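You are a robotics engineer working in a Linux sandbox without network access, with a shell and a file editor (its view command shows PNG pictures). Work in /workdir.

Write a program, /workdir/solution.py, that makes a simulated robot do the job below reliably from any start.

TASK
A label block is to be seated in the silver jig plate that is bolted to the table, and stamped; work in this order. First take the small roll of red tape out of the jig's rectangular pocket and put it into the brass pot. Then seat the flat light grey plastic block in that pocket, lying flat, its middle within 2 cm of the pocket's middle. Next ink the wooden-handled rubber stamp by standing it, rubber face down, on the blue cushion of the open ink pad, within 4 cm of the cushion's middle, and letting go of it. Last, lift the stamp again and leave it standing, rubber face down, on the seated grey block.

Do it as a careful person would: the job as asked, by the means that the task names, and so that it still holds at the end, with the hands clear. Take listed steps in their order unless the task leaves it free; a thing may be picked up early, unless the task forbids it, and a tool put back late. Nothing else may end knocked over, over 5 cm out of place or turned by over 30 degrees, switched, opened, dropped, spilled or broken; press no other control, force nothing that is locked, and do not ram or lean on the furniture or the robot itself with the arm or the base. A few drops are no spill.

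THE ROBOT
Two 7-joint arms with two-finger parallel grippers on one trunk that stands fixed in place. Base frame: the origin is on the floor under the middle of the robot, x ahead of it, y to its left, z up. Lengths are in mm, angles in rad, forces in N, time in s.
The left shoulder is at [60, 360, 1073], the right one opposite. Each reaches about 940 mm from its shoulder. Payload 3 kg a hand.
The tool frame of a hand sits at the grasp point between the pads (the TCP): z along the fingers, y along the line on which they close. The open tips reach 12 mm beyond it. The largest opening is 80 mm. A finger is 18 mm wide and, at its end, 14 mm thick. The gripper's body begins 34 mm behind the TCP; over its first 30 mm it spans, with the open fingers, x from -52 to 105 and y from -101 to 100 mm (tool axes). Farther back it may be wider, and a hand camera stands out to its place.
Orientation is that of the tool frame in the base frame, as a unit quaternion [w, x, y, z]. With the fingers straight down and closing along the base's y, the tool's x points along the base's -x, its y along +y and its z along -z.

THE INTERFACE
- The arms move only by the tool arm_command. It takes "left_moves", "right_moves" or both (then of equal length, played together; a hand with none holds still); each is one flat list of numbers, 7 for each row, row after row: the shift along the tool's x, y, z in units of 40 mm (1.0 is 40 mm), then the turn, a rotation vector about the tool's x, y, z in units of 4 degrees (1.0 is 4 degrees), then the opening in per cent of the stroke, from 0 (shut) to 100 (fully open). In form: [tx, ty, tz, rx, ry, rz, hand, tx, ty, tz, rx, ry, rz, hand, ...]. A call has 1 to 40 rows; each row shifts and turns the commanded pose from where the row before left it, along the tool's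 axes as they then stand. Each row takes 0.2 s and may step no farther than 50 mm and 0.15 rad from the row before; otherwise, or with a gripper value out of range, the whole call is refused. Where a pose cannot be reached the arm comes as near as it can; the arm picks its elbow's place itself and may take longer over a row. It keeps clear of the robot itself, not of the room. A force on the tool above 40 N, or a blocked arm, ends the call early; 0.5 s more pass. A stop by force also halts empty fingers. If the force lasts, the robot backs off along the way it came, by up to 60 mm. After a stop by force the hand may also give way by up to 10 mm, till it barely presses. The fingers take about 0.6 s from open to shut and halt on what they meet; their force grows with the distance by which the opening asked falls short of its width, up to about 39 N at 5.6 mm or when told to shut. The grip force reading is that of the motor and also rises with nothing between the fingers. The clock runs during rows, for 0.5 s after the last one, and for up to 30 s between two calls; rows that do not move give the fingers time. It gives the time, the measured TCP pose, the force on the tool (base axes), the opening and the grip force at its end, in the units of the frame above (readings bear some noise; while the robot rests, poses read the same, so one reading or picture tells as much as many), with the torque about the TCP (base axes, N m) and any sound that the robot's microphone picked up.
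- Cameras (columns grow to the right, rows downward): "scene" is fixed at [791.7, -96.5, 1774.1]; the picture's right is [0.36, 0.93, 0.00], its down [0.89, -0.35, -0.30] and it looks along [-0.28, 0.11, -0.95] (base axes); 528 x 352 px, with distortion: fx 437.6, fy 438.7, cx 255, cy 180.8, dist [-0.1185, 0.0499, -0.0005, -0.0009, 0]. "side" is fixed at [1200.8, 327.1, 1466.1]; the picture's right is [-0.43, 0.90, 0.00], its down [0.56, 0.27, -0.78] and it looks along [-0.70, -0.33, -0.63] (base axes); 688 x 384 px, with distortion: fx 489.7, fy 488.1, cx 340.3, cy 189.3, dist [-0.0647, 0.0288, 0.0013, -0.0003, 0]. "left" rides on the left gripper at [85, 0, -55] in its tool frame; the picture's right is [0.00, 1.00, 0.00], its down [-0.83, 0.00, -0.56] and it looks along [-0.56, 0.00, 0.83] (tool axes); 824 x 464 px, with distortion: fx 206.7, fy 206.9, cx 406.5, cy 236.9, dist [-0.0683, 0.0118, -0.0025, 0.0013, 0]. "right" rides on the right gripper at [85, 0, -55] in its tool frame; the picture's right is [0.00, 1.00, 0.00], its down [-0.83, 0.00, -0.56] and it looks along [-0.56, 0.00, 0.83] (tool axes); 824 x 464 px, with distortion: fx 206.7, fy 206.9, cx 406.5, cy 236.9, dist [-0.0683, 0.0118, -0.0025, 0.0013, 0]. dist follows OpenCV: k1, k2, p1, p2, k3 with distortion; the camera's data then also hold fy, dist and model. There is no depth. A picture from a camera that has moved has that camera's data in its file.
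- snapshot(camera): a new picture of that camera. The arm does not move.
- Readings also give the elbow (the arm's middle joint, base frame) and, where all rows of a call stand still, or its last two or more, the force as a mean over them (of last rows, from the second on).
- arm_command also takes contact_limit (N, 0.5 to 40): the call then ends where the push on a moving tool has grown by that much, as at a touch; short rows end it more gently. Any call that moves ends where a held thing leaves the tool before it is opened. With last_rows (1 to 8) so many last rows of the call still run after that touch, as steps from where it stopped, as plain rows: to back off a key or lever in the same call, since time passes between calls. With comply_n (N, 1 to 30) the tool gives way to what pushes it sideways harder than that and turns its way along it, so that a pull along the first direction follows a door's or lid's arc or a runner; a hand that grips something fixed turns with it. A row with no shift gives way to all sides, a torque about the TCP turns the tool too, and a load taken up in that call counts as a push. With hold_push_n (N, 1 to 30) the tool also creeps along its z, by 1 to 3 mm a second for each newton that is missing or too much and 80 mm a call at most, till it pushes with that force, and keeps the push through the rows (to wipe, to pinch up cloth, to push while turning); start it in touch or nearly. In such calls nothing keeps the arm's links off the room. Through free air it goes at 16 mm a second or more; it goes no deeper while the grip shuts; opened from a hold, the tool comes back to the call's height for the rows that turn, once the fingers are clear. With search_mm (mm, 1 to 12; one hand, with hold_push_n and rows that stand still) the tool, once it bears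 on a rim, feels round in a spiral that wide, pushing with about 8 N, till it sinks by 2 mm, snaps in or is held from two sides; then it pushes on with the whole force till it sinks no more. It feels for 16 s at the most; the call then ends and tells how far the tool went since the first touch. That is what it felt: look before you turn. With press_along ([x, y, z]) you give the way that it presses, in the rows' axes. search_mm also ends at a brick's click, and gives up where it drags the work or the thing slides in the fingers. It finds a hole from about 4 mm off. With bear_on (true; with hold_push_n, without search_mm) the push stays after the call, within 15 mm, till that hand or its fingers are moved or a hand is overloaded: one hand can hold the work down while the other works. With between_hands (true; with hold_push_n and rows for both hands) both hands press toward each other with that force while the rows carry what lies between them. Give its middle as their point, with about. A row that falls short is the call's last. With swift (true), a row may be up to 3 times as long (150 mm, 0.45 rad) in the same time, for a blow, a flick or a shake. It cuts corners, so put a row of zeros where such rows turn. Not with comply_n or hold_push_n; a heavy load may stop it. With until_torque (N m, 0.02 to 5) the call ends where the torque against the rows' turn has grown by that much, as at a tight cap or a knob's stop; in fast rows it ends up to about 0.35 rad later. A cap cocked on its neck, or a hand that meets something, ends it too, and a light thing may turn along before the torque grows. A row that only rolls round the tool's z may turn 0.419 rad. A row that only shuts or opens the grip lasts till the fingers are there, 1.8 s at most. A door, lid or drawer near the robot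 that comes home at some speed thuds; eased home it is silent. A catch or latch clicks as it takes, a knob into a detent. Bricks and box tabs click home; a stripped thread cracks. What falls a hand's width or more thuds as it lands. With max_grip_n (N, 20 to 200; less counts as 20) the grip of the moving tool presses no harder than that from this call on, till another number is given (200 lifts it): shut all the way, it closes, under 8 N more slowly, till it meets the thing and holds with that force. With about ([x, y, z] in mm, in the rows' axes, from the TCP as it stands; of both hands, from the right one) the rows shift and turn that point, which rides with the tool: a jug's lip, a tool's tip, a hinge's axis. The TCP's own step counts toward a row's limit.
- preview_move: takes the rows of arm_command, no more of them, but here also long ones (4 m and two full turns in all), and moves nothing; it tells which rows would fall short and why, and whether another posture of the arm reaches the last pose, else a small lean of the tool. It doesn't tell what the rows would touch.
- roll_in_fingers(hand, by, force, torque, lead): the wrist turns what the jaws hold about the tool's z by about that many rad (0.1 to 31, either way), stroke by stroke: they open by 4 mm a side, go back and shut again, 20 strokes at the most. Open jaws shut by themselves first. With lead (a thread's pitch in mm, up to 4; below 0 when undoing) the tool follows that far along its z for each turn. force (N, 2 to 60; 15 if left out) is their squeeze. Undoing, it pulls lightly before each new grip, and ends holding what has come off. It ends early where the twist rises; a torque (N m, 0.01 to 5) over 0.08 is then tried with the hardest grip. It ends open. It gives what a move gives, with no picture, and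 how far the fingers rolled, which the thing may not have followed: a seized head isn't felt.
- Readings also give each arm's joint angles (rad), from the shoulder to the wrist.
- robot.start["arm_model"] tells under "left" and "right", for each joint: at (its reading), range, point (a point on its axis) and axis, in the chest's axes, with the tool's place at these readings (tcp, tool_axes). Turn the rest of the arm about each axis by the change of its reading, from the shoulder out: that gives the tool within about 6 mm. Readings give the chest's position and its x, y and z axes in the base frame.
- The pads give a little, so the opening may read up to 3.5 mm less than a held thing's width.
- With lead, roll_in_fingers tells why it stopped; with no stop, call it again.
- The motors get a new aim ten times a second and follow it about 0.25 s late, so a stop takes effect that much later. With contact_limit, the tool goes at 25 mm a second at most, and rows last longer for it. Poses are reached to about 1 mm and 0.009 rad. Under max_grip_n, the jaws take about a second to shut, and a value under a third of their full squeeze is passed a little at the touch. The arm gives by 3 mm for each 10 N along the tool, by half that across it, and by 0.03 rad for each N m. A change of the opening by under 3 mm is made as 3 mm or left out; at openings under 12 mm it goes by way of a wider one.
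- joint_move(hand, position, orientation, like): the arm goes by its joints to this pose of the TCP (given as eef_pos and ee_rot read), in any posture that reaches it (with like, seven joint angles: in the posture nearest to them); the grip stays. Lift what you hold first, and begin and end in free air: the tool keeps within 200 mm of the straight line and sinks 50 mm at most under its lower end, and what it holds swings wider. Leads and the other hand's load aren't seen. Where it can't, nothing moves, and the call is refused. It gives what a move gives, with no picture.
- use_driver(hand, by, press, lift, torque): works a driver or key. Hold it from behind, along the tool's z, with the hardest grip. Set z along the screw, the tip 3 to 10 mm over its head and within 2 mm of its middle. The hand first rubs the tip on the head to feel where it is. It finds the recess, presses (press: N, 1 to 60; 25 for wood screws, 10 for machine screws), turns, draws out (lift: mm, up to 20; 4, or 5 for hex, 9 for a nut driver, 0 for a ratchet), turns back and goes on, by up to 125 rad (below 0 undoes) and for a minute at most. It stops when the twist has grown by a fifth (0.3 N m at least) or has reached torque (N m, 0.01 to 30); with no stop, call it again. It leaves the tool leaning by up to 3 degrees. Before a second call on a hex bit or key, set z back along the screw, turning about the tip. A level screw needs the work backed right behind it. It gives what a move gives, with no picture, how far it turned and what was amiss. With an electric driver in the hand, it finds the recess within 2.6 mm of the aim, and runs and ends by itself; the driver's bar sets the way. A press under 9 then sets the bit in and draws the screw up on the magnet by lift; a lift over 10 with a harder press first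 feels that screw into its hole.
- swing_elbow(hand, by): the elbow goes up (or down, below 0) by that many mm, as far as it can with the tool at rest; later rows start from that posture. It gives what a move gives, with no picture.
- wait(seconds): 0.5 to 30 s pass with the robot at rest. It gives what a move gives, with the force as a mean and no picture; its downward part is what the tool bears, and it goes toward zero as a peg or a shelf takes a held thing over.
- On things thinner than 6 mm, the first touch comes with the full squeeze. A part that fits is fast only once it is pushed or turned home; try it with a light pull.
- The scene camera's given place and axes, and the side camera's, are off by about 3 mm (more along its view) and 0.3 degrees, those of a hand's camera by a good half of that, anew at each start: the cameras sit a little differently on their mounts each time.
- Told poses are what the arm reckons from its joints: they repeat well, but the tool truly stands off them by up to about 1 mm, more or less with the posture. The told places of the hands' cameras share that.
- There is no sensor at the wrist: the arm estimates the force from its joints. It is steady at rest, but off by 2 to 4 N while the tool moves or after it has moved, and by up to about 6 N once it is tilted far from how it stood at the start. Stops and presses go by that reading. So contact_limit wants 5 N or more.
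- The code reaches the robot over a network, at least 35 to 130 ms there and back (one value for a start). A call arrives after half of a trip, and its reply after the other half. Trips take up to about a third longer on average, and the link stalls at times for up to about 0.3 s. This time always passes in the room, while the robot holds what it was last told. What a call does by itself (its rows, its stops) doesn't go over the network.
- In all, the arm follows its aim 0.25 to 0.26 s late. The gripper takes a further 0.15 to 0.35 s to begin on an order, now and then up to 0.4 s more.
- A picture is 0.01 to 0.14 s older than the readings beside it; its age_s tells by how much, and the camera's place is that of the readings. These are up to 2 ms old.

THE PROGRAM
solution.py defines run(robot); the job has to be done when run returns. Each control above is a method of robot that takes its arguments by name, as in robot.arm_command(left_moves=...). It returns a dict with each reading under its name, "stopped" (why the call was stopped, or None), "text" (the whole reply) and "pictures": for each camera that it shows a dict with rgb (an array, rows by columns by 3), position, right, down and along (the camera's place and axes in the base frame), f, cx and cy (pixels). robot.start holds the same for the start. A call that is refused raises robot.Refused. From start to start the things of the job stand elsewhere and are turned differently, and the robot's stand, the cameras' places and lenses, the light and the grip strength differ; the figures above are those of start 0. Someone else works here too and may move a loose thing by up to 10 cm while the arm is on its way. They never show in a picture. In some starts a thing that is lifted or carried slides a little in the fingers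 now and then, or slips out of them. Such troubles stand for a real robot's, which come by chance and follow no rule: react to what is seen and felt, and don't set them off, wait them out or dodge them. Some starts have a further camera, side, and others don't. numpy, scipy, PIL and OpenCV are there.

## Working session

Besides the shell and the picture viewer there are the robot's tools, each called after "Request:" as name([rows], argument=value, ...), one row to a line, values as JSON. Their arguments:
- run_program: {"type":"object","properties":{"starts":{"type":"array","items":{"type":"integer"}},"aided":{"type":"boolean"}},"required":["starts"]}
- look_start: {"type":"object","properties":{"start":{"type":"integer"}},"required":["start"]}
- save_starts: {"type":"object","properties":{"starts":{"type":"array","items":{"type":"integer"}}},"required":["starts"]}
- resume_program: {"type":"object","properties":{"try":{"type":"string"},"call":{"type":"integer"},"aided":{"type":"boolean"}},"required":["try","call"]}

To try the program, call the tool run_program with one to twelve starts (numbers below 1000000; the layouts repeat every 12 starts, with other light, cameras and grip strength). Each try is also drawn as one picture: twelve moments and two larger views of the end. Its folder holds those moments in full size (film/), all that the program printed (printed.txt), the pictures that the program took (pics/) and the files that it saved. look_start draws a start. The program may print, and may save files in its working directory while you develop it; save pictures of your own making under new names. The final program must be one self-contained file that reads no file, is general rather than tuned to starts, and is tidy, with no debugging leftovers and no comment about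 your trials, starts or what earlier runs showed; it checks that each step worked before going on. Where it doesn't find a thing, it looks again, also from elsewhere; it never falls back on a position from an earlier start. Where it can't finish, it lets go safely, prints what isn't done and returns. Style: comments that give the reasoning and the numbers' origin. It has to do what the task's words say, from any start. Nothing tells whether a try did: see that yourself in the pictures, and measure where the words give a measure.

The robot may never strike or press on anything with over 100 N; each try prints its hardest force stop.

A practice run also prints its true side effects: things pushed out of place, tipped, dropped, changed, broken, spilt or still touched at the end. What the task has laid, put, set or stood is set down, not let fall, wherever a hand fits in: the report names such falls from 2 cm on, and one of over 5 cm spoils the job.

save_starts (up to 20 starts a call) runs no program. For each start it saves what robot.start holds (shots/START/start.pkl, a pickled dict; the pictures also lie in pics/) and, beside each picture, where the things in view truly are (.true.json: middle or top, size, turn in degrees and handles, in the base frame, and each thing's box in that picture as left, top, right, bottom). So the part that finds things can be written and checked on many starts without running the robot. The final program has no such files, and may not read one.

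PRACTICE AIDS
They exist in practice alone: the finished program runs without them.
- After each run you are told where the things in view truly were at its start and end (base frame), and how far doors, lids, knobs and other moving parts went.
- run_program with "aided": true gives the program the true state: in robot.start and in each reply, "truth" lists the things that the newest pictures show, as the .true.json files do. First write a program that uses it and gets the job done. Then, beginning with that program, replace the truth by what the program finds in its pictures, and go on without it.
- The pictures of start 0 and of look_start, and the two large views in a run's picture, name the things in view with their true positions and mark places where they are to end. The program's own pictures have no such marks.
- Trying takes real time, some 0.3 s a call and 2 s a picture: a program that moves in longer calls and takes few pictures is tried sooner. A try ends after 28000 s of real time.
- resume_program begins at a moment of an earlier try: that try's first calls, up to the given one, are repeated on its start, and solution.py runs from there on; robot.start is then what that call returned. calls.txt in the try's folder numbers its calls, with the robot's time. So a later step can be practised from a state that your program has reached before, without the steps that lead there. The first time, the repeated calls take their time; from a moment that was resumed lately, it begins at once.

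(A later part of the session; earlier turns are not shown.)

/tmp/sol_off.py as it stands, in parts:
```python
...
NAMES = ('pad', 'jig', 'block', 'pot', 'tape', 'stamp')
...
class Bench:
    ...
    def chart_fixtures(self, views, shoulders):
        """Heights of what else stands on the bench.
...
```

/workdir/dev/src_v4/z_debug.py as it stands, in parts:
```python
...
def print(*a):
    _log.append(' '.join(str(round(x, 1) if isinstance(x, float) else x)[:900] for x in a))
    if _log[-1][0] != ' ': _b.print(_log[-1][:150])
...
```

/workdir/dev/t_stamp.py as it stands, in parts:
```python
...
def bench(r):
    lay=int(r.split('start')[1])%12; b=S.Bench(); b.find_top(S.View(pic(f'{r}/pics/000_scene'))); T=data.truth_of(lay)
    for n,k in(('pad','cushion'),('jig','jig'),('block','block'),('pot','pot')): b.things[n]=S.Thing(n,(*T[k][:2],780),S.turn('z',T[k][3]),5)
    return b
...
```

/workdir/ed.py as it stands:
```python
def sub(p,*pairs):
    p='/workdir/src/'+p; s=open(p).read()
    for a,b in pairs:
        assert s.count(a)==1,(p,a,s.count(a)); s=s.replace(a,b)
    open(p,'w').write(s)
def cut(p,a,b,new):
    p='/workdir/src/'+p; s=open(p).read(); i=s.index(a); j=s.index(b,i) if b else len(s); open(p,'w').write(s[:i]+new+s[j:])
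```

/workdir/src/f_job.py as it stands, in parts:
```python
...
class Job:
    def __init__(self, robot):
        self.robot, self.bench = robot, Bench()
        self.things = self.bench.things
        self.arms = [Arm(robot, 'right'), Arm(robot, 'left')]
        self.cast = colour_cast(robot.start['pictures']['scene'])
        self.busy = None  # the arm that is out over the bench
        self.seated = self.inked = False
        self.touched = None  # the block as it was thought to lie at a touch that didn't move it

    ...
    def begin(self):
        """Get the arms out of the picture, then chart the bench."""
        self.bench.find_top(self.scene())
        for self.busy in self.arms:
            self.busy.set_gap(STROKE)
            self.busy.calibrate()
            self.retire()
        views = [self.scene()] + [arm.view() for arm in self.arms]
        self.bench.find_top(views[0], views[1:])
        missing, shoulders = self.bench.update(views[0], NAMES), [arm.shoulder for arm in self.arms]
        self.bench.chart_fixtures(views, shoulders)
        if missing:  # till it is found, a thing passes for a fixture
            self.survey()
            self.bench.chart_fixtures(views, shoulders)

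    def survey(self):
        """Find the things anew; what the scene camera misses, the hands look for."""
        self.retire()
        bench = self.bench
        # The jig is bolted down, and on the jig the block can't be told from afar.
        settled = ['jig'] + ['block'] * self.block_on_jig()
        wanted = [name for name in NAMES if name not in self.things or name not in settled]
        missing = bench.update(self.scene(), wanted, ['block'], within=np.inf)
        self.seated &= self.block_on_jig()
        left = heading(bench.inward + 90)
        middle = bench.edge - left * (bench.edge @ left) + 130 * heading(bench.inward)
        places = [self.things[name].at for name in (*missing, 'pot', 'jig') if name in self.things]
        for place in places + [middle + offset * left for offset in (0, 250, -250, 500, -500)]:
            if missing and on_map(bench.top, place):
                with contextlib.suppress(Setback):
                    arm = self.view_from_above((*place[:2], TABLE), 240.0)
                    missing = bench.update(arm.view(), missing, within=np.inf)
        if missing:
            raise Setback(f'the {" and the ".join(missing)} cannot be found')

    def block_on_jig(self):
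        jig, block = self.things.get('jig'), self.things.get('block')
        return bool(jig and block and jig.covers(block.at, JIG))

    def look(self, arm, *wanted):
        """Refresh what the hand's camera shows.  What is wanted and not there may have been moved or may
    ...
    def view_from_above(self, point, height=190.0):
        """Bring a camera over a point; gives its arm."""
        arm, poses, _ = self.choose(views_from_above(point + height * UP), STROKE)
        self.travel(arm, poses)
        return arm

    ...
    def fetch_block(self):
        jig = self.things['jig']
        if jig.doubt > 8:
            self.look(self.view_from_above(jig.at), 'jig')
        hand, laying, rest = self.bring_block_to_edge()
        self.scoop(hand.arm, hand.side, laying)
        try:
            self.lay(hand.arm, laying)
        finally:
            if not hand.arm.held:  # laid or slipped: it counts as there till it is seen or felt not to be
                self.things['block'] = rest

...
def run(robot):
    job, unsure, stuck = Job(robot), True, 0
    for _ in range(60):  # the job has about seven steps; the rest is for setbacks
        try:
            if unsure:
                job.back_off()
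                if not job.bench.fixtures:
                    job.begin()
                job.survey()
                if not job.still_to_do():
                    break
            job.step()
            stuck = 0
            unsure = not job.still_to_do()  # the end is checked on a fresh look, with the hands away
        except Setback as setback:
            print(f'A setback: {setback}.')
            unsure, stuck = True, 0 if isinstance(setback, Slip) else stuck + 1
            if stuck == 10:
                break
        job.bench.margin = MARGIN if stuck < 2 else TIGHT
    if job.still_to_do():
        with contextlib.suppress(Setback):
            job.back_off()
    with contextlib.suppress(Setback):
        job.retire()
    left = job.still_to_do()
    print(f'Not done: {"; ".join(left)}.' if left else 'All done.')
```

View /tmp/a.png

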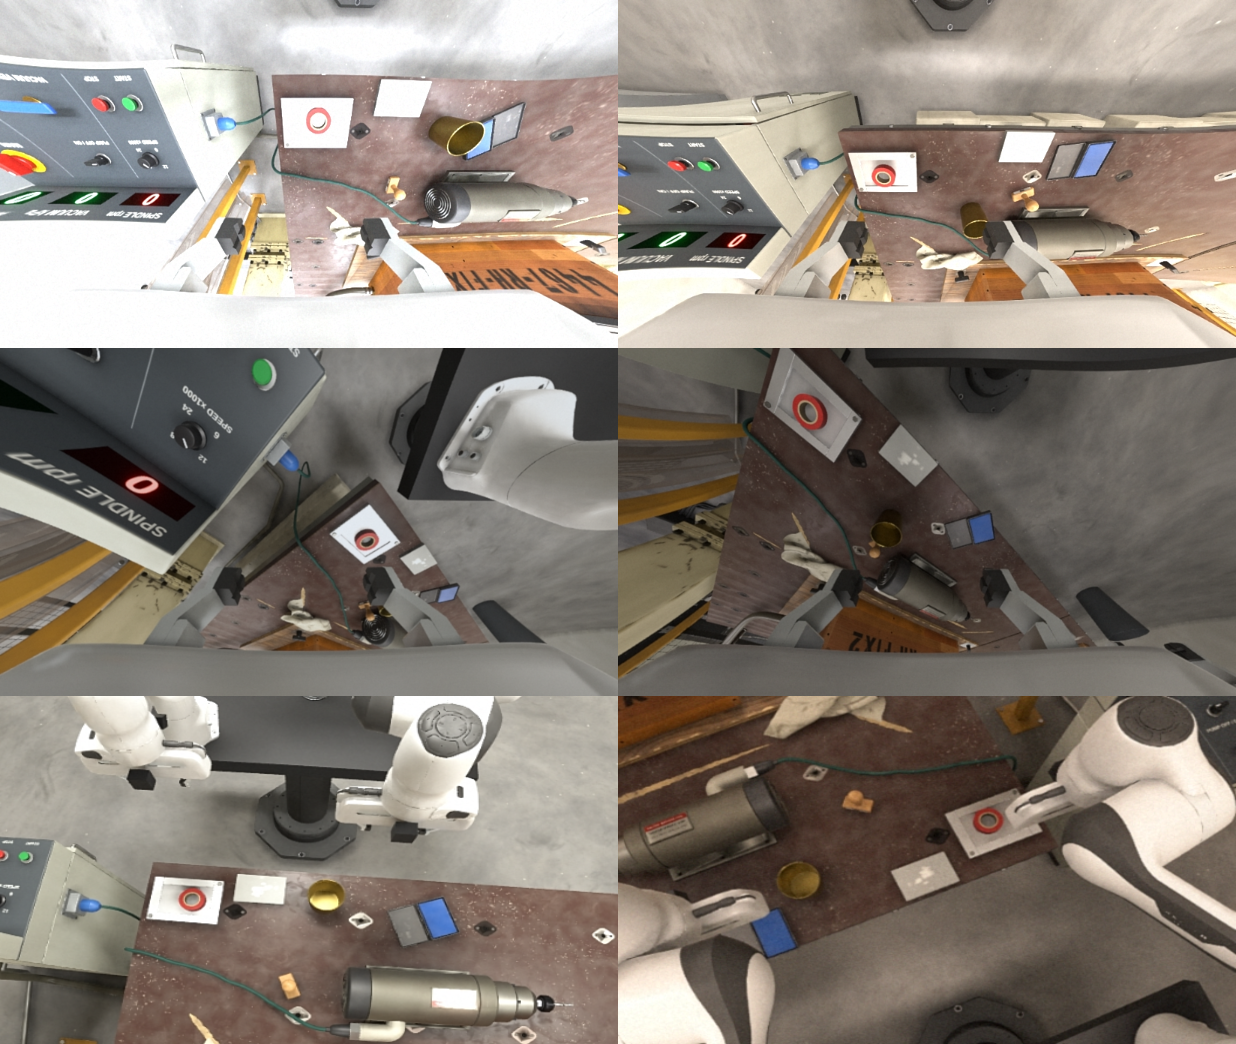

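```bash
cd /workdir; cat > /tmp/e.py <<'E'
import sys; sys.path.insert(0,'/workdir')
from ed import sub, cut
sub('f_job.py',
("        self.seated = self.inked = False\n","        self.charted = self.seated = self.inked = False\n"),
("""            self.survey()
            self.bench.chart_fixtures(views, shoulders)
""","""            self.survey()
            self.bench.chart_fixtures(views, shoulders)
        self.charted = True
"""),
("                if not job.bench.fixtures:\n","                if not job.charted:\n"),
("""        # The jig is bolted down, and on the jig the block can't be told from afar.
        settled = ['jig'] + ['block'] * self.block_on_jig()
        wanted = [name for name in NAMES if name not in self.things or name not in settled]
""","""        # The jig is bolted down, so one close look at it is enough; on it the block can't be told from afar.
        settled = ['jig'] * self.jig_is_sure() + ['block'] * self.block_on_jig()
        wanted = [name for name in NAMES if name not in settled]
"""),
("""    def block_on_jig(self):
""","""    def jig_is_sure(self):
        return 'jig' in self.things and self.things['jig'].doubt <= 8

    def block_on_jig(self):
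"""),
("""        jig = self.things['jig']
        if jig.doubt > 8:
            self.look(self.view_from_above(jig.at), 'jig')
""","""        if not self.jig_is_sure():
            self.look(self.view_from_above(self.things['jig'].at), 'jig')
"""))
E
python3 /tmp/e.py; grep -n "doubt" src/*.py | grep -v z_debug | cut -c1-170; for r in runs/033_start200[1278]; do grep -m3 "jig e" $r/log.txt | grep -o "jig e[^|]*"; done
```

```text
src/a_head.py:92:    """A thing at a pose.  `doubt` is how far off that pose may be."""
src/a_head.py:94:    def __init__(self, name, at, axes, doubt=0.0):
src/a_head.py:95:        self.name, self.at, self.axes, self.doubt = name, np.array(at, float), axes, doubt
src/c_bench.py:291:            thing.doubt = 2 + 4 * view.grain(thing.at)
src/c_bench.py:293:            moved = not known or apart(thing.at, known.at) > thing.doubt + known.doubt
src/c_bench.py:295:                take = moved or thing.upright != known.upright or thing.doubt < max(known.doubt, 10)
src/c_bench.py:297:                take = known and moved and thing.upright == known.upright and thing.doubt < 15
src/f_job.py:98:        return 'jig' in self.things and self.things['jig'].doubt <= 8
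src/f_job.py:289:        self.things[name].doubt = 8.0
src/f_job.py:419:            self.things['block'], self.touched = Thing('block', goal.at, goal.axes, doubt=15.0), None
jig e[ 1.4 -3.9] 0.0d ±12 
jig e[-0.1 -0.5] 0.1d ±6
jig e[2.2 5.7] 0.3d ±16 
jig e[ 1.8 -0.2] 0.3d ±6
jig e[1.3 6.1] 0.0d ±12 
jig e[-1.  -0.3] -0.0d ±6
jig e[ 3.4 -2.8] 0.2d ±15 
jig e[2.1 0.7] 0.2d ±6
```

```bash
cd /workdir; python3 build.py solution.py src/z_debug.py; python3 t_plan.py 0 5 | cut -c1-150
```

```text
Traceback (most recent call last):
  File "/workdir/t_plan.py", line 103, in <module>
    if a[0]!='-': l,_,s=a.partition(':'); dry(int(l),int(s or 0))
                                          ~~~^^^^^^^^^^^^^^^^^^^^
  File "/workdir/t_plan.py", line 96, in dry
    try: S.run(f)
         ~~~~~^^^
  File "/tmp/sol_off.py", line 1923, in run
    job.begin()
    ~~~~~~~~~^^
  File "/tmp/sol_off.py", line 1411, in begin
    self.bench.find_top(self.scene())
    ~~~~~~~~~~~~~~~~~~~^^^^^^^^^^^^^^
  File "/tmp/sol_off.py", line 408, in find_top
    points = self.stretch([scene])
  File "/tmp/sol_off.py", line 397, in stretch
    coloured = np.any([view.sample(view.table & view.seen, GRID + TABLE * UP) > 0.5
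                       ^^^^^^^^^^^
AttributeError: 'NoneType' object has no attribute 'sample'
```

Request:
run_program(starts=[2003,3008,3001,3017,3005,3058,3023,3020,3051,3088,3052,3041], aided=true)

```text
start 2003: the program ran to its end; ended at 13 s after 12 calls; force stops 0; side effects: none; picture: runs/039_start2003/film.png
truly, at the start (base frame, mm): insulating tape middle [717.0, -239.0, 799.0], turned -150.0 degrees; brass oil pot middle [729.0, 170.0, 820.0], turned -166.0 degrees; plastic test coupon middle [647.0, -63.0, 786.0], turned -90.0 degrees; pocket of the coupon jig top [710.0, -250.0, 790.0], turned -90.0 degrees; rubber stamp middle [873.0, -9.0, 819.0], turned -127.0 degrees; ink pad top [648.0, 276.0, 794.0], turned 0.0 degrees; ink pad middle [648.0, 312.0, 788.0], turned 0.0 degrees; spindle tool middle [949.0, 323.0, 849.0], turned 43.0 degrees
truly, at the end (base frame, mm): insulating tape middle [717.0, -239.0, 799.0], turned -150.0 degrees; brass oil pot middle [729.0, 170.0, 820.0], turned -166.0 degrees; plastic test coupon middle [647.0, -63.0, 786.0], turned -90.0 degrees; pocket of the coupon jig top [710.0, -250.0, 790.0], turned -90.0 degrees; rubber stamp middle [873.0, -9.0, 819.0], turned -127.0 degrees; ink pad top [648.0, 276.0, 794.0], turned 0.0 degrees; green start button middle [640.0, -635.0, 873.0], slid to -0.0 (shut 0.0, open 5.0); red stop button middle [640.0, -700.0, 873.0], slid to -0.0 (shut 0.0, open 5.0); vacuum valve lever middle [645.0, -828.0, 889.0], turned to 0.0 degrees (shut 0.0, open 90.0)
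truly, parts that move: green start button slides from 0 (shut) to 5 (open) mm: -0 at the start, -0 to -0 on the way, -0 at the end; red stop button slides from 0 (shut) to 5 (open) mm: -0 at the start, -0 to -0 on the way, -0 at the end; vacuum valve lever turns from 0 (shut) to 90 (open) degrees: 0 at the start, 0 to 0 on the way, 0 at the end
Traceback (most recent call last):
  File "solution.py", line 2027, in run
    try: _run(_Robot(robot))
         ~~~~^^^^^^^^^^^^^^^
  File "solution.
END t 12.8 calls 12 cpu 4

start 3008: the program ran to its end; ended at 13 s after 12 calls; force stops 0; side effects: none; picture: runs/039_start3008/film.png
truly, at the start (base frame, mm): insulating tape middle [648.0, -246.0, 799.0], turned 135.0 degrees; brass oil pot middle [670.0, 100.0, 820.0], turned -90.0 degrees; plastic test coupon middle [597.0, -47.0, 786.0], turned -90.0 degrees; pocket of the coupon jig top [660.0, -250.0, 790.0], turned -90.0 degrees; rubber stamp middle [854.0, 10.0, 819.0], turned 4.0 degrees; ink pad top [696.0, 220.0, 794.0], turned 30.0 degrees; ink pad middle [678.0, 251.0, 788.0], turned 30.0 degrees; spindle tool middle [899.0, 323.0, 849.0], turned 43.0 degrees; green start button middle [590.0, -635.0, 873.0], slid to -0.0 (shut 0.0, open 5.0)
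truly, at the end (base frame, mm): insulating tape middle [648.0, -246.0, 799.0], turned 135.0 degrees; brass oil pot middle [670.0, 100.0, 820.0], turned -90.0 degrees; plastic test coupon middle [597.0, -47.0, 786.0], turned -90.0 degrees; pocket of the coupon jig top [660.0, -250.0, 790.0], turned -90.0 degrees; rubber stamp middle [854.0, 10.0, 819.0], turned 4.0 degrees; ink pad top [696.0, 220.0, 794.0], turned 30.0 degrees; green start button middle [590.0, -635.0, 873.0], slid to -0.0 (shut 0.0, open 5.0); red stop button middle [590.0, -700.0, 873.0], slid to -0.0 (shut 0.0, open 5.0); vacuum valve lever middle [595.0, -828.0, 889.0], turned to 0.0 degrees (shut 0.0, open 90.0)
truly, parts that move: green start button slides from 0 (shut) to 5 (open) mm: -0 at the start, -0 to -0 on the way, -0 at the end; red stop button slides from 0 (shut) to 5 (open) mm: -0 at the start, -0 to -0 on the way, -0 at the end; vacuum valve lever turns from 0 (shut) to 90 (open) degrees: 0 at the start, 0 to 0 on the way, 0 at the end
Traceback (most recent call last):
  File "solution.py", line 2027, in run
    try: _run(_Robot(robot))
         ~~~~^^^^^^^^^^^^^^^
  File "solution.
END t 12.4 calls 12 cpu 4

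start 3001: the program ran to its end; ended at 12 s after 12 calls; force stops 0; side effects: none; picture: runs/039_start3001/film.png
truly, at the start (base frame, mm): insulating tape middle [664.0, -252.0, 799.0], turned -23.0 degrees; brass oil pot middle [814.0, 12.0, 820.0], turned -179.0 degrees; plastic test coupon middle [586.0, 109.0, 786.0], turned -90.0 degrees; pocket of the coupon jig top [660.0, -250.0, 790.0], turned -90.0 degrees; rubber stamp middle [737.0, 157.0, 819.0], turned -64.0 degrees; ink pad top [620.0, 313.0, 794.0], turned -172.0 degrees; ink pad middle [625.0, 277.0, 788.0], turned -172.0 degrees; spindle tool middle [899.0, 323.0, 849.0], turned 43.0 degrees
truly, at the end (base frame, mm): insulating tape middle [664.0, -252.0, 799.0], turned -23.0 degrees; brass oil pot middle [814.0, 12.0, 820.0], turned -179.0 degrees; plastic test coupon middle [586.0, 109.0, 786.0], turned -90.0 degrees; pocket of the coupon jig top [660.0, -250.0, 790.0], turned -90.0 degrees; rubber stamp middle [737.0, 157.0, 819.0], turned -64.0 degrees; ink pad top [620.0, 313.0, 794.0], turned -172.0 degrees; green start button middle [590.0, -635.0, 873.0], slid to -0.0 (shut 0.0, open 5.0); red stop button middle [590.0, -700.0, 873.0], slid to -0.0 (shut 0.0, open 5.0); vacuum valve lever middle [595.0, -828.0, 889.0], turned to 0.0 degrees (shut 0.0, open 90.0)
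truly, parts that move: green start button slides from 0 (shut) to 5 (open) mm: -0 at the start, -0 to -0 on the way, -0 at the end; red stop button slides from 0 (shut) to 5 (open) mm: -0 at the start, -0 to -0 on the way, -0 at the end; vacuum valve lever turns from 0 (shut) to 90 (open) degrees: 0 at the start, 0 to 0 on the way, 0 at the end
Traceback (most recent call last):
  File "solution.py", line 2027, in run
    try: _run(_Robot(robot))
         ~~~~^^^^^^^^^^^^^^^
  File "solution.
END t 11.9 calls 12 cpu 4

start 3017: the program ran to its end; ended at 13 s after 12 calls; force stops 0; side effects: none; picture: runs/039_start3017/film.png
truly, at the start (base frame, mm): insulating tape middle [256.0, -609.0, 799.0], turned 52.0 degrees; brass oil pot middle [531.0, -472.0, 820.0], turned -46.0 degrees; plastic test coupon middle [353.0, -408.0, 786.0], turned -135.0 degrees; pocket of the coupon jig top [255.0, -608.0, 790.0], turned -135.0 degrees; rubber stamp middle [612.0, -522.0, 819.0], turned -61.0 degrees; ink pad top [560.0, -189.0, 794.0], turned -159.0 degrees; ink pad middle [573.0, -223.0, 788.0], turned -159.0 degrees
truly, at the end (base frame, mm): insulating tape middle [256.0, -609.0, 799.0], turned 52.0 degrees; brass oil pot middle [531.0, -472.0, 820.0], turned -46.0 degrees; plastic test coupon middle [353.0, -408.0, 786.0], turned -135.0 degrees; pocket of the coupon jig top [255.0, -608.0, 790.0], turned -135.0 degrees; rubber stamp middle [612.0, -522.0, 819.0], turned -61.0 degrees; ink pad top [560.0, -189.0, 794.0], turned -159.0 degrees; green start button middle [-67.0, -831.0, 873.0], slid to -0.0 (shut 0.0, open 5.0); speed dial middle [0.0, -948.0, 874.0], turned to 90.0 degrees (shut 0.0, open 270.0); red stop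 button middle [-113.0, -877.0, 873.0], slid to -0.0 (shut 0.0, open 5.0); vacuum pump switch middle [-99.0, -1047.0, 877.0], turned to 0.0 degrees (shut 0.0, open 90.0); vacuum valve lever middle [-200.0, -971.0, 889.0], turned to 0.0 degrees (shut 0.0, open 90.0)
truly, parts that move: green start button slides from 0 (shut) to 5 (open) mm: -0 at the start, -0 to -0 on the way, -0 at the end; speed dial turns from 0 (shut) to 270 (open) degrees: 90 at the start, 90 to 90 on the way, 90 at the end; red stop button slides from 0 (shut) to 5 (open) mm: -0 at the start, -0 to -0 on the way, -0 at the end; vacuum pump switch turns from 0 (shut) to 90 (open) degrees: 0 at the start, 0 to 0 on the way, 0 at the end; vacuum valve lever turns from 0 (shut) to 90 (open) degrees: 0 at the start, 0 to 0 on the way, 0 at the end
Traceback (most recent call last):
  File "solution.py", line 2027, in run
    try: _run(_Robot(robot))
         ~~~~^^^^^^^^^^^^^^^
  File "solution.
END t 12.1 calls 12 cpu 4

start 3005: the program ran to its end; ended at 10 s after 12 calls; force stops 0; side effects: none; picture: runs/039_start3005/film.png
truly, at the start (base frame, mm): insulating tape middle [256.0, -609.0, 799.0], turned 52.0 degrees; brass oil pot middle [531.0, -472.0, 820.0], turned -46.0 degrees; plastic test coupon middle [353.0, -408.0, 786.0], turned -135.0 degrees; pocket of the coupon jig top [255.0, -608.0, 790.0], turned -135.0 degrees; rubber stamp middle [612.0, -522.0, 819.0], turned -61.0 degrees; ink pad top [560.0, -189.0, 794.0], turned -159.0 degrees; green start button middle [-67.0, -831.0, 873.0], slid to -0.0 (shut 0.0, open 5.0); speed dial middle [0.0, -948.0, 874.0], turned to 90.0 degrees (shut 0.0, open 270.0); red stop button middle [-113.0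, -877.0, 873.0], slid to -0.0 (shut 0.0, open 5.0); vacuum pump switch middle [-99.0, -1047.0, 877.0], turned to 0.0 degrees (shut 0.0, open 90.0); spindle plug middle [68.0, -823.0, 700.0], turned 135.0 degrees; vacuum valve lever middle [-200.0, -971.0, 889.0], turned to 0.0 degrees (shut 0.0, open 90.0); ink pad middle [573.0, -223.0, 788.0], turned -159.0 degrees
truly, at the end (base frame, mm): insulating tape middle [256.0, -609.0, 799.0], turned 52.0 degrees; brass oil pot middle [531.0, -472.0, 820.0], turned -46.0 degrees; plastic test coupon middle [353.0, -408.0, 786.0], turned -135.0 degrees; pocket of the coupon jig top [255.0, -608.0, 790.0], turned -135.0 degrees; rubber stamp middle [612.0, -522.0, 819.0], turned -61.0 degrees; ink pad top [560.0, -189.0, 794.0], turned -159.0 degrees; green start button middle [-67.0, -831.0, 873.0], slid to -0.0 (shut 0.0, open 5.0); speed dial middle [0.0, -948.0, 874.0], turned to 90.0 degrees (shut 0.0, open 270.0); red stop button middle [-113.0, -877.0, 873.0], slid to -0.0 (shut 0.0, open 5.0); vacuum pump switch middle [-99.0, -1047.0, 877.0], turned to 0.0 degrees (shut 0.0, open 90.0); vacuum valve lever middle [-200.0, -971.0, 889.0], turned to 0.0 degrees (shut 0.0, open 90.0)
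truly, parts that move: green start button slides from 0 (shut) to 5 (open) mm: -0 at the start, -0 to -0 on the way, -0 at the end; speed dial turns from 0 (shut) to 270 (open) degrees: 90 at the start, 90 to 90 on the way, 90 at the end; red stop button slides from 0 (shut) to 5 (open) mm: -0 at the start, -0 to -0 on the way, -0 at the end; vacuum pump switch turns from 0 (shut) to 90 (open) degrees: 0 at the start, 0 to 0 on the way, 0 at the end; vacuum valve lever turns from 0 (shut) to 90 (open) degrees: 0 at the start, 0 to 0 on the way, 0 at the end
Traceback (most recent call last):
  File "solution.py", line 2027, in run
    try: _run(_Robot(robot))
         ~~~~^^^^^^^^^^^^^^^
  File "solution.
END t 9.8 calls 12 cpu 4

start 3058: the program ran to its end; ended at 13 s after 12 calls; force stops 0; side effects: none; picture: runs/039_start3058/film.png
truly, at the start (base frame, mm): insulating tape middle [660.0, -231.0, 799.0], turned -90.0 degrees; brass oil pot middle [634.0, 80.0, 820.0], turned -131.0 degrees; plastic test coupon middle [612.0, -76.0, 786.0], turned -90.0 degrees; pocket of the coupon jig top [660.0, -250.0, 790.0], turned -90.0 degrees; rubber stamp middle [871.0, 18.0, 819.0], turned -155.0 degrees; ink pad top [661.0, 350.0, 794.0], turned -159.0 degrees; ink pad middle [674.0, 316.0, 788.0], turned -159.0 degrees
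truly, at the end (base frame, mm): insulating tape middle [660.0, -231.0, 799.0], turned -90.0 degrees; brass oil pot middle [634.0, 80.0, 820.0], turned -131.0 degrees; plastic test coupon middle [612.0, -76.0, 786.0], turned -90.0 degrees; pocket of the coupon jig top [660.0, -250.0, 790.0], turned -90.0 degrees; rubber stamp middle [871.0, 18.0, 819.0], turned -155.0 degrees; ink pad top [661.0, 350.0, 794.0], turned -159.0 degrees; green start button middle [590.0, -635.0, 873.0], slid to -0.0 (shut 0.0, open 5.0); red stop button middle [590.0, -700.0, 873.0], slid to -0.0 (shut 0.0, open 5.0); vacuum valve lever middle [595.0, -828.0, 889.0], turned to 0.0 degrees (shut 0.0, open 90.0)
truly, parts that move: green start button slides from 0 (shut) to 5 (open) mm: -0 at the start, -0 to -0 on the way, -0 at the end; red stop button slides from 0 (shut) to 5 (open) mm: -0 at the start, -0 to -0 on the way, -0 at the end; vacuum valve lever turns from 0 (shut) to 90 (open) degrees: 0 at the start, 0 to 0 on the way, 0 at the end
Traceback (most recent call last):
  File "solution.py", line 2027, in run
    try: _run(_Robot(robot))
         ~~~~^^^^^^^^^^^^^^^
  File "solution.
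END t 12.4 calls 12 cpu 4

start 3023: the program ran to its end; ended at 12 s after 12 calls; force stops 0; side effects: none; picture: runs/039_start3023/film.png
truly, at the start (base frame, mm): insulating tape middle [717.0, -239.0, 799.0], turned -150.0 degrees; brass oil pot middle [729.0, 170.0, 820.0], turned -166.0 degrees; plastic test coupon middle [647.0, -63.0, 786.0], turned -90.0 degrees; pocket of the coupon jig top [710.0, -250.0, 790.0], turned -90.0 degrees; rubber stamp middle [873.0, -9.0, 819.0], turned -127.0 degrees; ink pad top [648.0, 276.0, 794.0], turned 0.0 degrees; ink pad middle [648.0, 312.0, 788.0], turned 0.0 degrees; green start button middle [640.0, -635.0, 873.0], slid to -0.0 (shut 0.0, open 5.0); spindle tool middle [949.0, 323.0, 849.0], turned 43.0 degrees
truly, at the end (base frame, mm): insulating tape middle [717.0, -239.0, 799.0], turned -150.0 degrees; brass oil pot middle [729.0, 170.0, 820.0], turned -166.0 degrees; plastic test coupon middle [647.0, -63.0, 786.0], turned -90.0 degrees; pocket of the coupon jig top [710.0, -250.0, 790.0], turned -90.0 degrees; rubber stamp middle [873.0, -9.0, 819.0], turned -127.0 degrees; ink pad top [648.0, 276.0, 794.0], turned 0.0 degrees; green start button middle [640.0, -635.0, 873.0], slid to -0.0 (shut 0.0, open 5.0); red stop button middle [640.0, -700.0, 873.0], slid to -0.0 (shut 0.0, open 5.0); vacuum valve lever middle [645.0, -828.0, 889.0], turned to 0.0 degrees (shut 0.0, open 90.0)
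truly, parts that move: green start button slides from 0 (shut) to 5 (open) mm: -0 at the start, -0 to -0 on the way, -0 at the end; red stop button slides from 0 (shut) to 5 (open) mm: -0 at the start, -0 to -0 on the way, -0 at the end; vacuum valve lever turns from 0 (shut) to 90 (open) degrees: 0 at the start, 0 to 0 on the way, 0 at the end
Traceback (most recent call last):
  File "solution.py", line 2027, in run
    try: _run(_Robot(robot))
         ~~~~^^^^^^^^^^^^^^^
  File "solution.
END t 11.8 calls 12 cpu 4

start 3020: the program ran to its end; ended at 12 s after 12 calls; force stops 0; side effects: none; picture: runs/039_start3020/film.png
truly, at the start (base frame, mm): insulating tape middle [648.0, -246.0, 799.0], turned 135.0 degrees; brass oil pot middle [670.0, 100.0, 820.0], turned -90.0 degrees; plastic test coupon middle [597.0, -47.0, 786.0], turned -90.0 degrees; pocket of the coupon jig top [660.0, -250.0, 790.0], turned -90.0 degrees; rubber stamp middle [854.0, 10.0, 819.0], turned 4.0 degrees; ink pad top [696.0, 220.0, 794.0], turned 30.0 degrees; ink pad middle [678.0, 251.0, 788.0], turned 30.0 degrees; spindle tool middle [899.0, 323.0, 849.0], turned 43.0 degrees; green start button middle [590.0, -635.0, 873.0], slid to -0.0 (shut 0.0, open 5.0)
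truly, at the end (base frame, mm): insulating tape middle [648.0, -246.0, 799.0], turned 135.0 degrees; brass oil pot middle [670.0, 100.0, 820.0], turned -90.0 degrees; plastic test coupon middle [597.0, -47.0, 786.0], turned -90.0 degrees; pocket of the coupon jig top [660.0, -250.0, 790.0], turned -90.0 degrees; rubber stamp middle [854.0, 10.0, 819.0], turned 4.0 degrees; ink pad top [696.0, 220.0, 794.0], turned 30.0 degrees; green start button middle [590.0, -635.0, 873.0], slid to -0.0 (shut 0.0, open 5.0); red stop button middle [590.0, -700.0, 873.0], slid to -0.0 (shut 0.0, open 5.0); vacuum valve lever middle [595.0, -828.0, 889.0], turned to 0.0 degrees (shut 0.0, open 90.0)
truly, parts that move: green start button slides from 0 (shut) to 5 (open) mm: -0 at the start, -0 to -0 on the way, -0 at the end; red stop button slides from 0 (shut) to 5 (open) mm: -0 at the start, -0 to -0 on the way, -0 at the end; vacuum valve lever turns from 0 (shut) to 90 (open) degrees: 0 at the start, 0 to 0 on the way, 0 at the end
Traceback (most recent call last):
  File "solution.py", line 2027, in run
    try: _run(_Robot(robot))
         ~~~~^^^^^^^^^^^^^^^
  File "solution.
END t 11.3 calls 12 cpu 4

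start 3051: the program ran to its end; ended at 13 s after 12 calls; force stops 0; side effects: none; picture: runs/039_start3051/film.png
truly, at the start (base frame, mm): insulating tape middle [609.0, -232.0, 799.0], turned -128.0 degrees; brass oil pot middle [665.0, 80.0, 820.0], turned -81.0 degrees; plastic test coupon middle [575.0, -56.0, 786.0], turned -90.0 degrees; pocket of the coupon jig top [610.0, -250.0, 790.0], turned -90.0 degrees; rubber stamp middle [773.0, 39.0, 819.0], turned -109.0 degrees; ink pad top [517.0, 211.0, 794.0], turned -87.0 degrees; ink pad middle [553.0, 213.0, 788.0], turned -87.0 degrees; spindle tool middle [849.0, 323.0, 849.0], turned 43.0 degrees
truly, at the end (base frame, mm): insulating tape middle [609.0, -232.0, 799.0], turned -128.0 degrees; brass oil pot middle [665.0, 80.0, 820.0], turned -81.0 degrees; plastic test coupon middle [575.0, -56.0, 786.0], turned -90.0 degrees; pocket of the coupon jig top [610.0, -250.0, 790.0], turned -90.0 degrees; rubber stamp middle [773.0, 39.0, 819.0], turned -109.0 degrees; ink pad top [517.0, 211.0, 794.0], turned -87.0 degrees; green start button middle [540.0, -635.0, 873.0], slid to -0.0 (shut 0.0, open 5.0); red stop button middle [540.0, -700.0, 873.0], slid to -0.0 (shut 0.0, open 5.0); vacuum valve lever middle [545.0, -828.0, 889.0], turned to 0.0 degrees (shut 0.0, open 90.0); speed dial middle [670.0, -670.0, 874.0], turned to 90.0 degrees (shut 0.0, open 270.0)
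truly, parts that move: green start button slides from 0 (shut) to 5 (open) mm: -0 at the start, -0 to -0 on the way, -0 at the end; red stop button slides from 0 (shut) to 5 (open) mm: -0 at the start, -0 to -0 on the way, -0 at the end; vacuum valve lever turns from 0 (shut) to 90 (open) degrees: 0 at the start, 0 to 0 on the way, 0 at the end; speed dial turns from 0 (shut) to 270 (open) degrees: 90 at the start, 90 to 90 on the way, 90 at the end
Traceback (most recent call last):
  File "solution.py", line 2027, in run
    try: _run(_Robot(robot))
         ~~~~^^^^^^^^^^^^^^^
  File "solution.
END t 13.0 calls 12 cpu 5

start 3088: the program ran to its end; ended at 13 s after 12 calls; force stops 0; side effects: none; picture: runs/039_start3088/film.png
truly, at the start (base frame, mm): insulating tape middle [702.0, -226.0, 799.0], turned 136.0 degrees; brass oil pot middle [745.0, 197.0, 820.0], turned 11.0 degrees; plastic test coupon middle [668.0, 33.0, 786.0], turned -90.0 degrees; pocket of the coupon jig top [710.0, -200.0, 790.0], turned -90.0 degrees; rubber stamp middle [887.0, -9.0, 819.0], turned 52.0 degrees; ink pad top [712.0, 307.0, 794.0], turned 9.0 degrees; ink pad middle [706.0, 343.0, 788.0], turned 9.0 degrees; green start button middle [640.0, -585.0, 873.0], slid to -0.0 (shut 0.0, open 5.0)
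truly, at the end (base frame, mm): insulating tape middle [702.0, -226.0, 799.0], turned 136.0 degrees; brass oil pot middle [745.0, 197.0, 820.0], turned 11.0 degrees; plastic test coupon middle [668.0, 33.0, 786.0], turned -90.0 degrees; pocket of the coupon jig top [710.0, -200.0, 790.0], turned -90.0 degrees; rubber stamp middle [887.0, -9.0, 819.0], turned 52.0 degrees; ink pad top [712.0, 307.0, 794.0], turned 9.0 degrees; red stop button middle [640.0, -650.0, 873.0], slid to -0.0 (shut 0.0, open 5.0); green start button middle [640.0, -585.0, 873.0], slid to -0.0 (shut 0.0, open 5.0); vacuum valve lever middle [645.0, -778.0, 889.0], turned to 0.0 degrees (shut 0.0, open 90.0)
truly, parts that move: green start button slides from 0 (shut) to 5 (open) mm: -0 at the start, -0 to -0 on the way, -0 at the end; red stop button slides from 0 (shut) to 5 (open) mm: -0 at the start, -0 to -0 on the way, -0 at the end; vacuum valve lever turns from 0 (shut) to 90 (open) degrees: 0 at the start, 0 to 0 on the way, 0 at the end
Traceback (most recent call last):
  File "solution.py", line 2027, in run
    try: _run(_Robot(robot))
         ~~~~^^^^^^^^^^^^^^^
  File "solution.
END t 12.6 calls 12 cpu 4

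start 3052: the program ran to its end; ended at 12 s after 12 calls; force stops 0; side effects: none; picture: runs/039_start3052/film.png
truly, at the start (base frame, mm): insulating tape middle [702.0, -226.0, 799.0], turned 136.0 degrees; brass oil pot middle [745.0, 197.0, 820.0], turned 11.0 degrees; plastic test coupon middle [668.0, 33.0, 786.0], turned -90.0 degrees; pocket of the coupon jig top [710.0, -200.0, 790.0], turned -90.0 degrees; rubber stamp middle [887.0, -9.0, 819.0], turned 52.0 degrees; ink pad top [712.0, 307.0, 794.0], turned 9.0 degrees; ink pad middle [706.0, 343.0, 788.0], turned 9.0 degrees; green start button middle [640.0, -585.0, 873.0], slid to -0.0 (shut 0.0, open 5.0)
truly, at the end (base frame, mm): insulating tape middle [702.0, -226.0, 799.0], turned 136.0 degrees; brass oil pot middle [745.0, 197.0, 820.0], turned 11.0 degrees; plastic test coupon middle [668.0, 33.0, 786.0], turned -90.0 degrees; pocket of the coupon jig top [710.0, -200.0, 790.0], turned -90.0 degrees; rubber stamp middle [887.0, -9.0, 819.0], turned 52.0 degrees; ink pad top [712.0, 307.0, 794.0], turned 9.0 degrees; red stop button middle [640.0, -650.0, 873.0], slid to -0.0 (shut 0.0, open 5.0); green start button middle [640.0, -585.0, 873.0], slid to -0.0 (shut 0.0, open 5.0); vacuum valve lever middle [645.0, -778.0, 889.0], turned to 0.0 degrees (shut 0.0, open 90.0)
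truly, parts that move: green start button slides from 0 (shut) to 5 (open) mm: -0 at the start, -0 to -0 on the way, -0 at the end; red stop button slides from 0 (shut) to 5 (open) mm: -0 at the start, -0 to -0 on the way, -0 at the end; vacuum valve lever turns from 0 (shut) to 90 (open) degrees: 0 at the start, 0 to 0 on the way, 0 at the end
Traceback (most recent call last):
  File "solution.py", line 2027, in run
    try: _run(_Robot(robot))
         ~~~~^^^^^^^^^^^^^^^
  File "solution.
END t 11.9 calls 12 cpu 4

start 3041: the program ran to its end; ended at 11 s after 12 calls; force stops 0; side effects: none; picture: runs/039_start3041/film.png
truly, at the start (base frame, mm): insulating tape middle [256.0, -609.0, 799.0], turned 52.0 degrees; brass oil pot middle [531.0, -472.0, 820.0], turned -46.0 degrees; plastic test coupon middle [353.0, -408.0, 786.0], turned -135.0 degrees; pocket of the coupon jig top [255.0, -608.0, 790.0], turned -135.0 degrees; rubber stamp middle [612.0, -522.0, 819.0], turned -61.0 degrees; ink pad top [560.0, -189.0, 794.0], turned -159.0 degrees; green start button middle [-67.0, -831.0, 873.0], slid to -0.0 (shut 0.0, open 5.0); speed dial middle [0.0, -948.0, 874.0], turned to 90.0 degrees (shut 0.0, open 270.0); red stop button middle [-113.0, -877.0, 873.0], slid to -0.0 (shut 0.0, open 5.0); ink pad middle [573.0, -223.0, 788.0], turned -159.0 degrees; vacuum pump switch middle [-99.0, -1047.0, 877.0], turned to 0.0 degrees (shut 0.0, open 90.0); vacuum valve lever middle [-200.0, -971.0, 889.0], turned to 0.0 degrees (shut 0.0, open 90.0)
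truly, at the end (base frame, mm): insulating tape middle [256.0, -609.0, 799.0], turned 52.0 degrees; brass oil pot middle [531.0, -472.0, 820.0], turned -46.0 degrees; plastic test coupon middle [353.0, -408.0, 786.0], turned -135.0 degrees; pocket of the coupon jig top [255.0, -608.0, 790.0], turned -135.0 degrees; rubber stamp middle [612.0, -522.0, 819.0], turned -61.0 degrees; ink pad top [560.0, -189.0, 794.0], turned -159.0 degrees; green start button middle [-67.0, -831.0, 873.0], slid to -0.0 (shut 0.0, open 5.0); speed dial middle [0.0, -948.0, 874.0], turned to 90.0 degrees (shut 0.0, open 270.0); red stop button middle [-113.0, -877.0, 873.0], slid to -0.0 (shut 0.0, open 5.0); vacuum pump switch middle [-99.0, -1047.0, 877.0], turned to 0.0 degrees (shut 0.0, open 90.0); vacuum valve lever middle [-200.0, -971.0, 889.0], turned to 0.0 degrees (shut 0.0, open 90.0)
truly, parts that move: green start button slides from 0 (shut) to 5 (open) mm: -0 at the start, -0 to -0 on the way, -0 at the end; speed dial turns from 0 (shut) to 270 (open) degrees: 90 at the start, 90 to 90 on the way, 90 at the end; red stop button slides from 0 (shut) to 5 (open) mm: -0 at the start, -0 to -0 on the way, -0 at the end; vacuum pump switch turns from 0 (shut) to 90 (open) degrees: 0 at the start, 0 to 0 on the way, 0 at the end; vacuum valve lever turns from 0 (shut) to 90 (open) degrees: 0 at the start, 0 to 0 on the way, 0 at the end
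Traceback (most recent call last):
  File "solution.py", line 2027, in run
    try: _run(_Robot(robot))
         ~~~~^^^^^^^^^^^^^^^
  File "solution.
END t 10.1 calls 12 cpu 4
```

```bash
cd /workdir; tail -22 runs/039_start2003/log.txt | cut -c1-200
```

```text
      true pot [729. 170. 820.] yaw -166 tilt 0  [1]
      true block [647. -63. 786.] yaw -90 tilt 0  [1]
      true jig [ 710. -250.  790.] yaw -90 tilt 0  [1]
      true stamp [873.  -9. 819.] yaw -127 tilt 0  [1]
      true pad [648. 276. 794.] yaw 0 tilt 0  [1]
    see[12] | pad e[-0.6 -3.5] -0.7d ±13 | jig e[-0.4 -2.3] 0.2d ±13 | block e[-0.4 -2.4] -0.1d ±13 | pot e[-0.9 -1.3] ±13 | tape e[ 0.1 -2.7] ±12 | stamp e[-0.5 -1.9] -0.1d ±12
  > survey [12] t=13
Traceback (most recent call last):
  File "solution.py", line 2027, in run
    try: _run(_Robot(robot))
         ~~~~^^^^^^^^^^^^^^^
  File "solution.py", line 1924, in run
    job.survey()
    ~~~~~~~~~~^^
  File "solution.py", line 1991, in g
    return f(self, *a, **k)
  File "solution.py", line 1430, in survey
    settled = ['jig'] * self.jig_is_sure() + ['block'] * self.block_on_jig()
              ~~~~~~~~^~~~~~~~~~~~~~~~~~~~
TypeError: can't multiply sequence by non-int of type 'numpy.bool'

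END t 12.8 calls 12 cpu 4
```

```bash
cd /workdir; grep -n "\] \* " src/[a-f]*.py | cut -c1-190; python3 -c "import coverage; print(coverage.__version__)"; python3 -c "import sys,numpy; print(sys.version, numpy.__version__)"; cat mc.sh
```

```text
src/b_vision.py:41:    counts, edges, _ = np.histogram2d(*found.T, bins=200, range=[(-0.5, 0.5)] * 2)
src/b_vision.py:59:        maps = cv2.initUndistortRectifyMap(lens, np.array(picture.get('dist', [0.0] * 5)), None,
src/c_bench.py:92:        grid = foot + along[:, None, None] * left + across[None, :, None] * inward
src/c_bench.py:175:        for mask in patches(view, name, *['tape'] * (name == 'pot' and self.tape_in_pot())):
src/c_bench.py:289:                missing += [name] * (name in wanted)
src/c_bench.py:331:        layers = self.fixtures + [(TABLE, inset(~self.top))] * with_top
src/c_bench.py:348:        return spots + [(40.0, self.things['block'].at + BLOCK[2] * UP)] * (name == 'tape')
src/d_arm.py:298:        self.send([[0.0] * 6 + [100 * opening / STROKE]])
src/e_plan.py:190:    top = base.at + size[2] * UP
src/f_job.py:82:        settled = ['jig'] * self.jig_is_sure() + ['block'] * self.block_on_jig()
src/f_job.py:108:        others = ['pad', 'pot', 'stamp'] + ['tape'] * (not self.bench.tape_in_pot())
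src/f_job.py:328:        face = SHAPES['block'][0] * (1, 1, 0)
src/f_job.py:460:            arm.move(*[under] * (arm.pose[2] > under[2] + 8), before, beside, above, step=8.0)
src/f_job.py:490:        return Thing('block', jig.at + POCKET[2] * UP, turn('z', block.yaw + wrap(jig.yaw - block.yaw, 180)), 15.0)
3.13.15 (main, Aug  5 2026, 12:25:43) [GCC 15.3.0] 2.3.5
#!/bin/bash
# mc.sh "seedsA" "seedsB"
A=""; for s in $1; do for l in 0 1 2 3 4 5 6 7 8 9 10 11; do A="$A $l:$s"; done; done
B=""; for s in $2; do for l in 0 1 2 3 4 5 6 7 8 9 10 11; do B="$B $l:$s"; done; done
export OMP_NUM_THREADS=1 OPENBLAS_NUM_THREADS=1
python3 t_plan.py $A > /tmp/pa.txt 2>&1 & sleep 3; python3 t_plan.py $B > /tmp/pb.txt 2>&1; wait
grep -c . /tmp/pa.txt /tmp/pb.txt; grep -h -v "trouble 0" /tmp/pa.txt /tmp/pb.txt | cut -c1-260Traceback (most recent call last):
  File "<string>", line 1, in <module>
    import coverage; print(coverage.__version__)
    ^^^^^^^^^^^^^^^
ModuleNotFoundError: No module named 'coverage'
```

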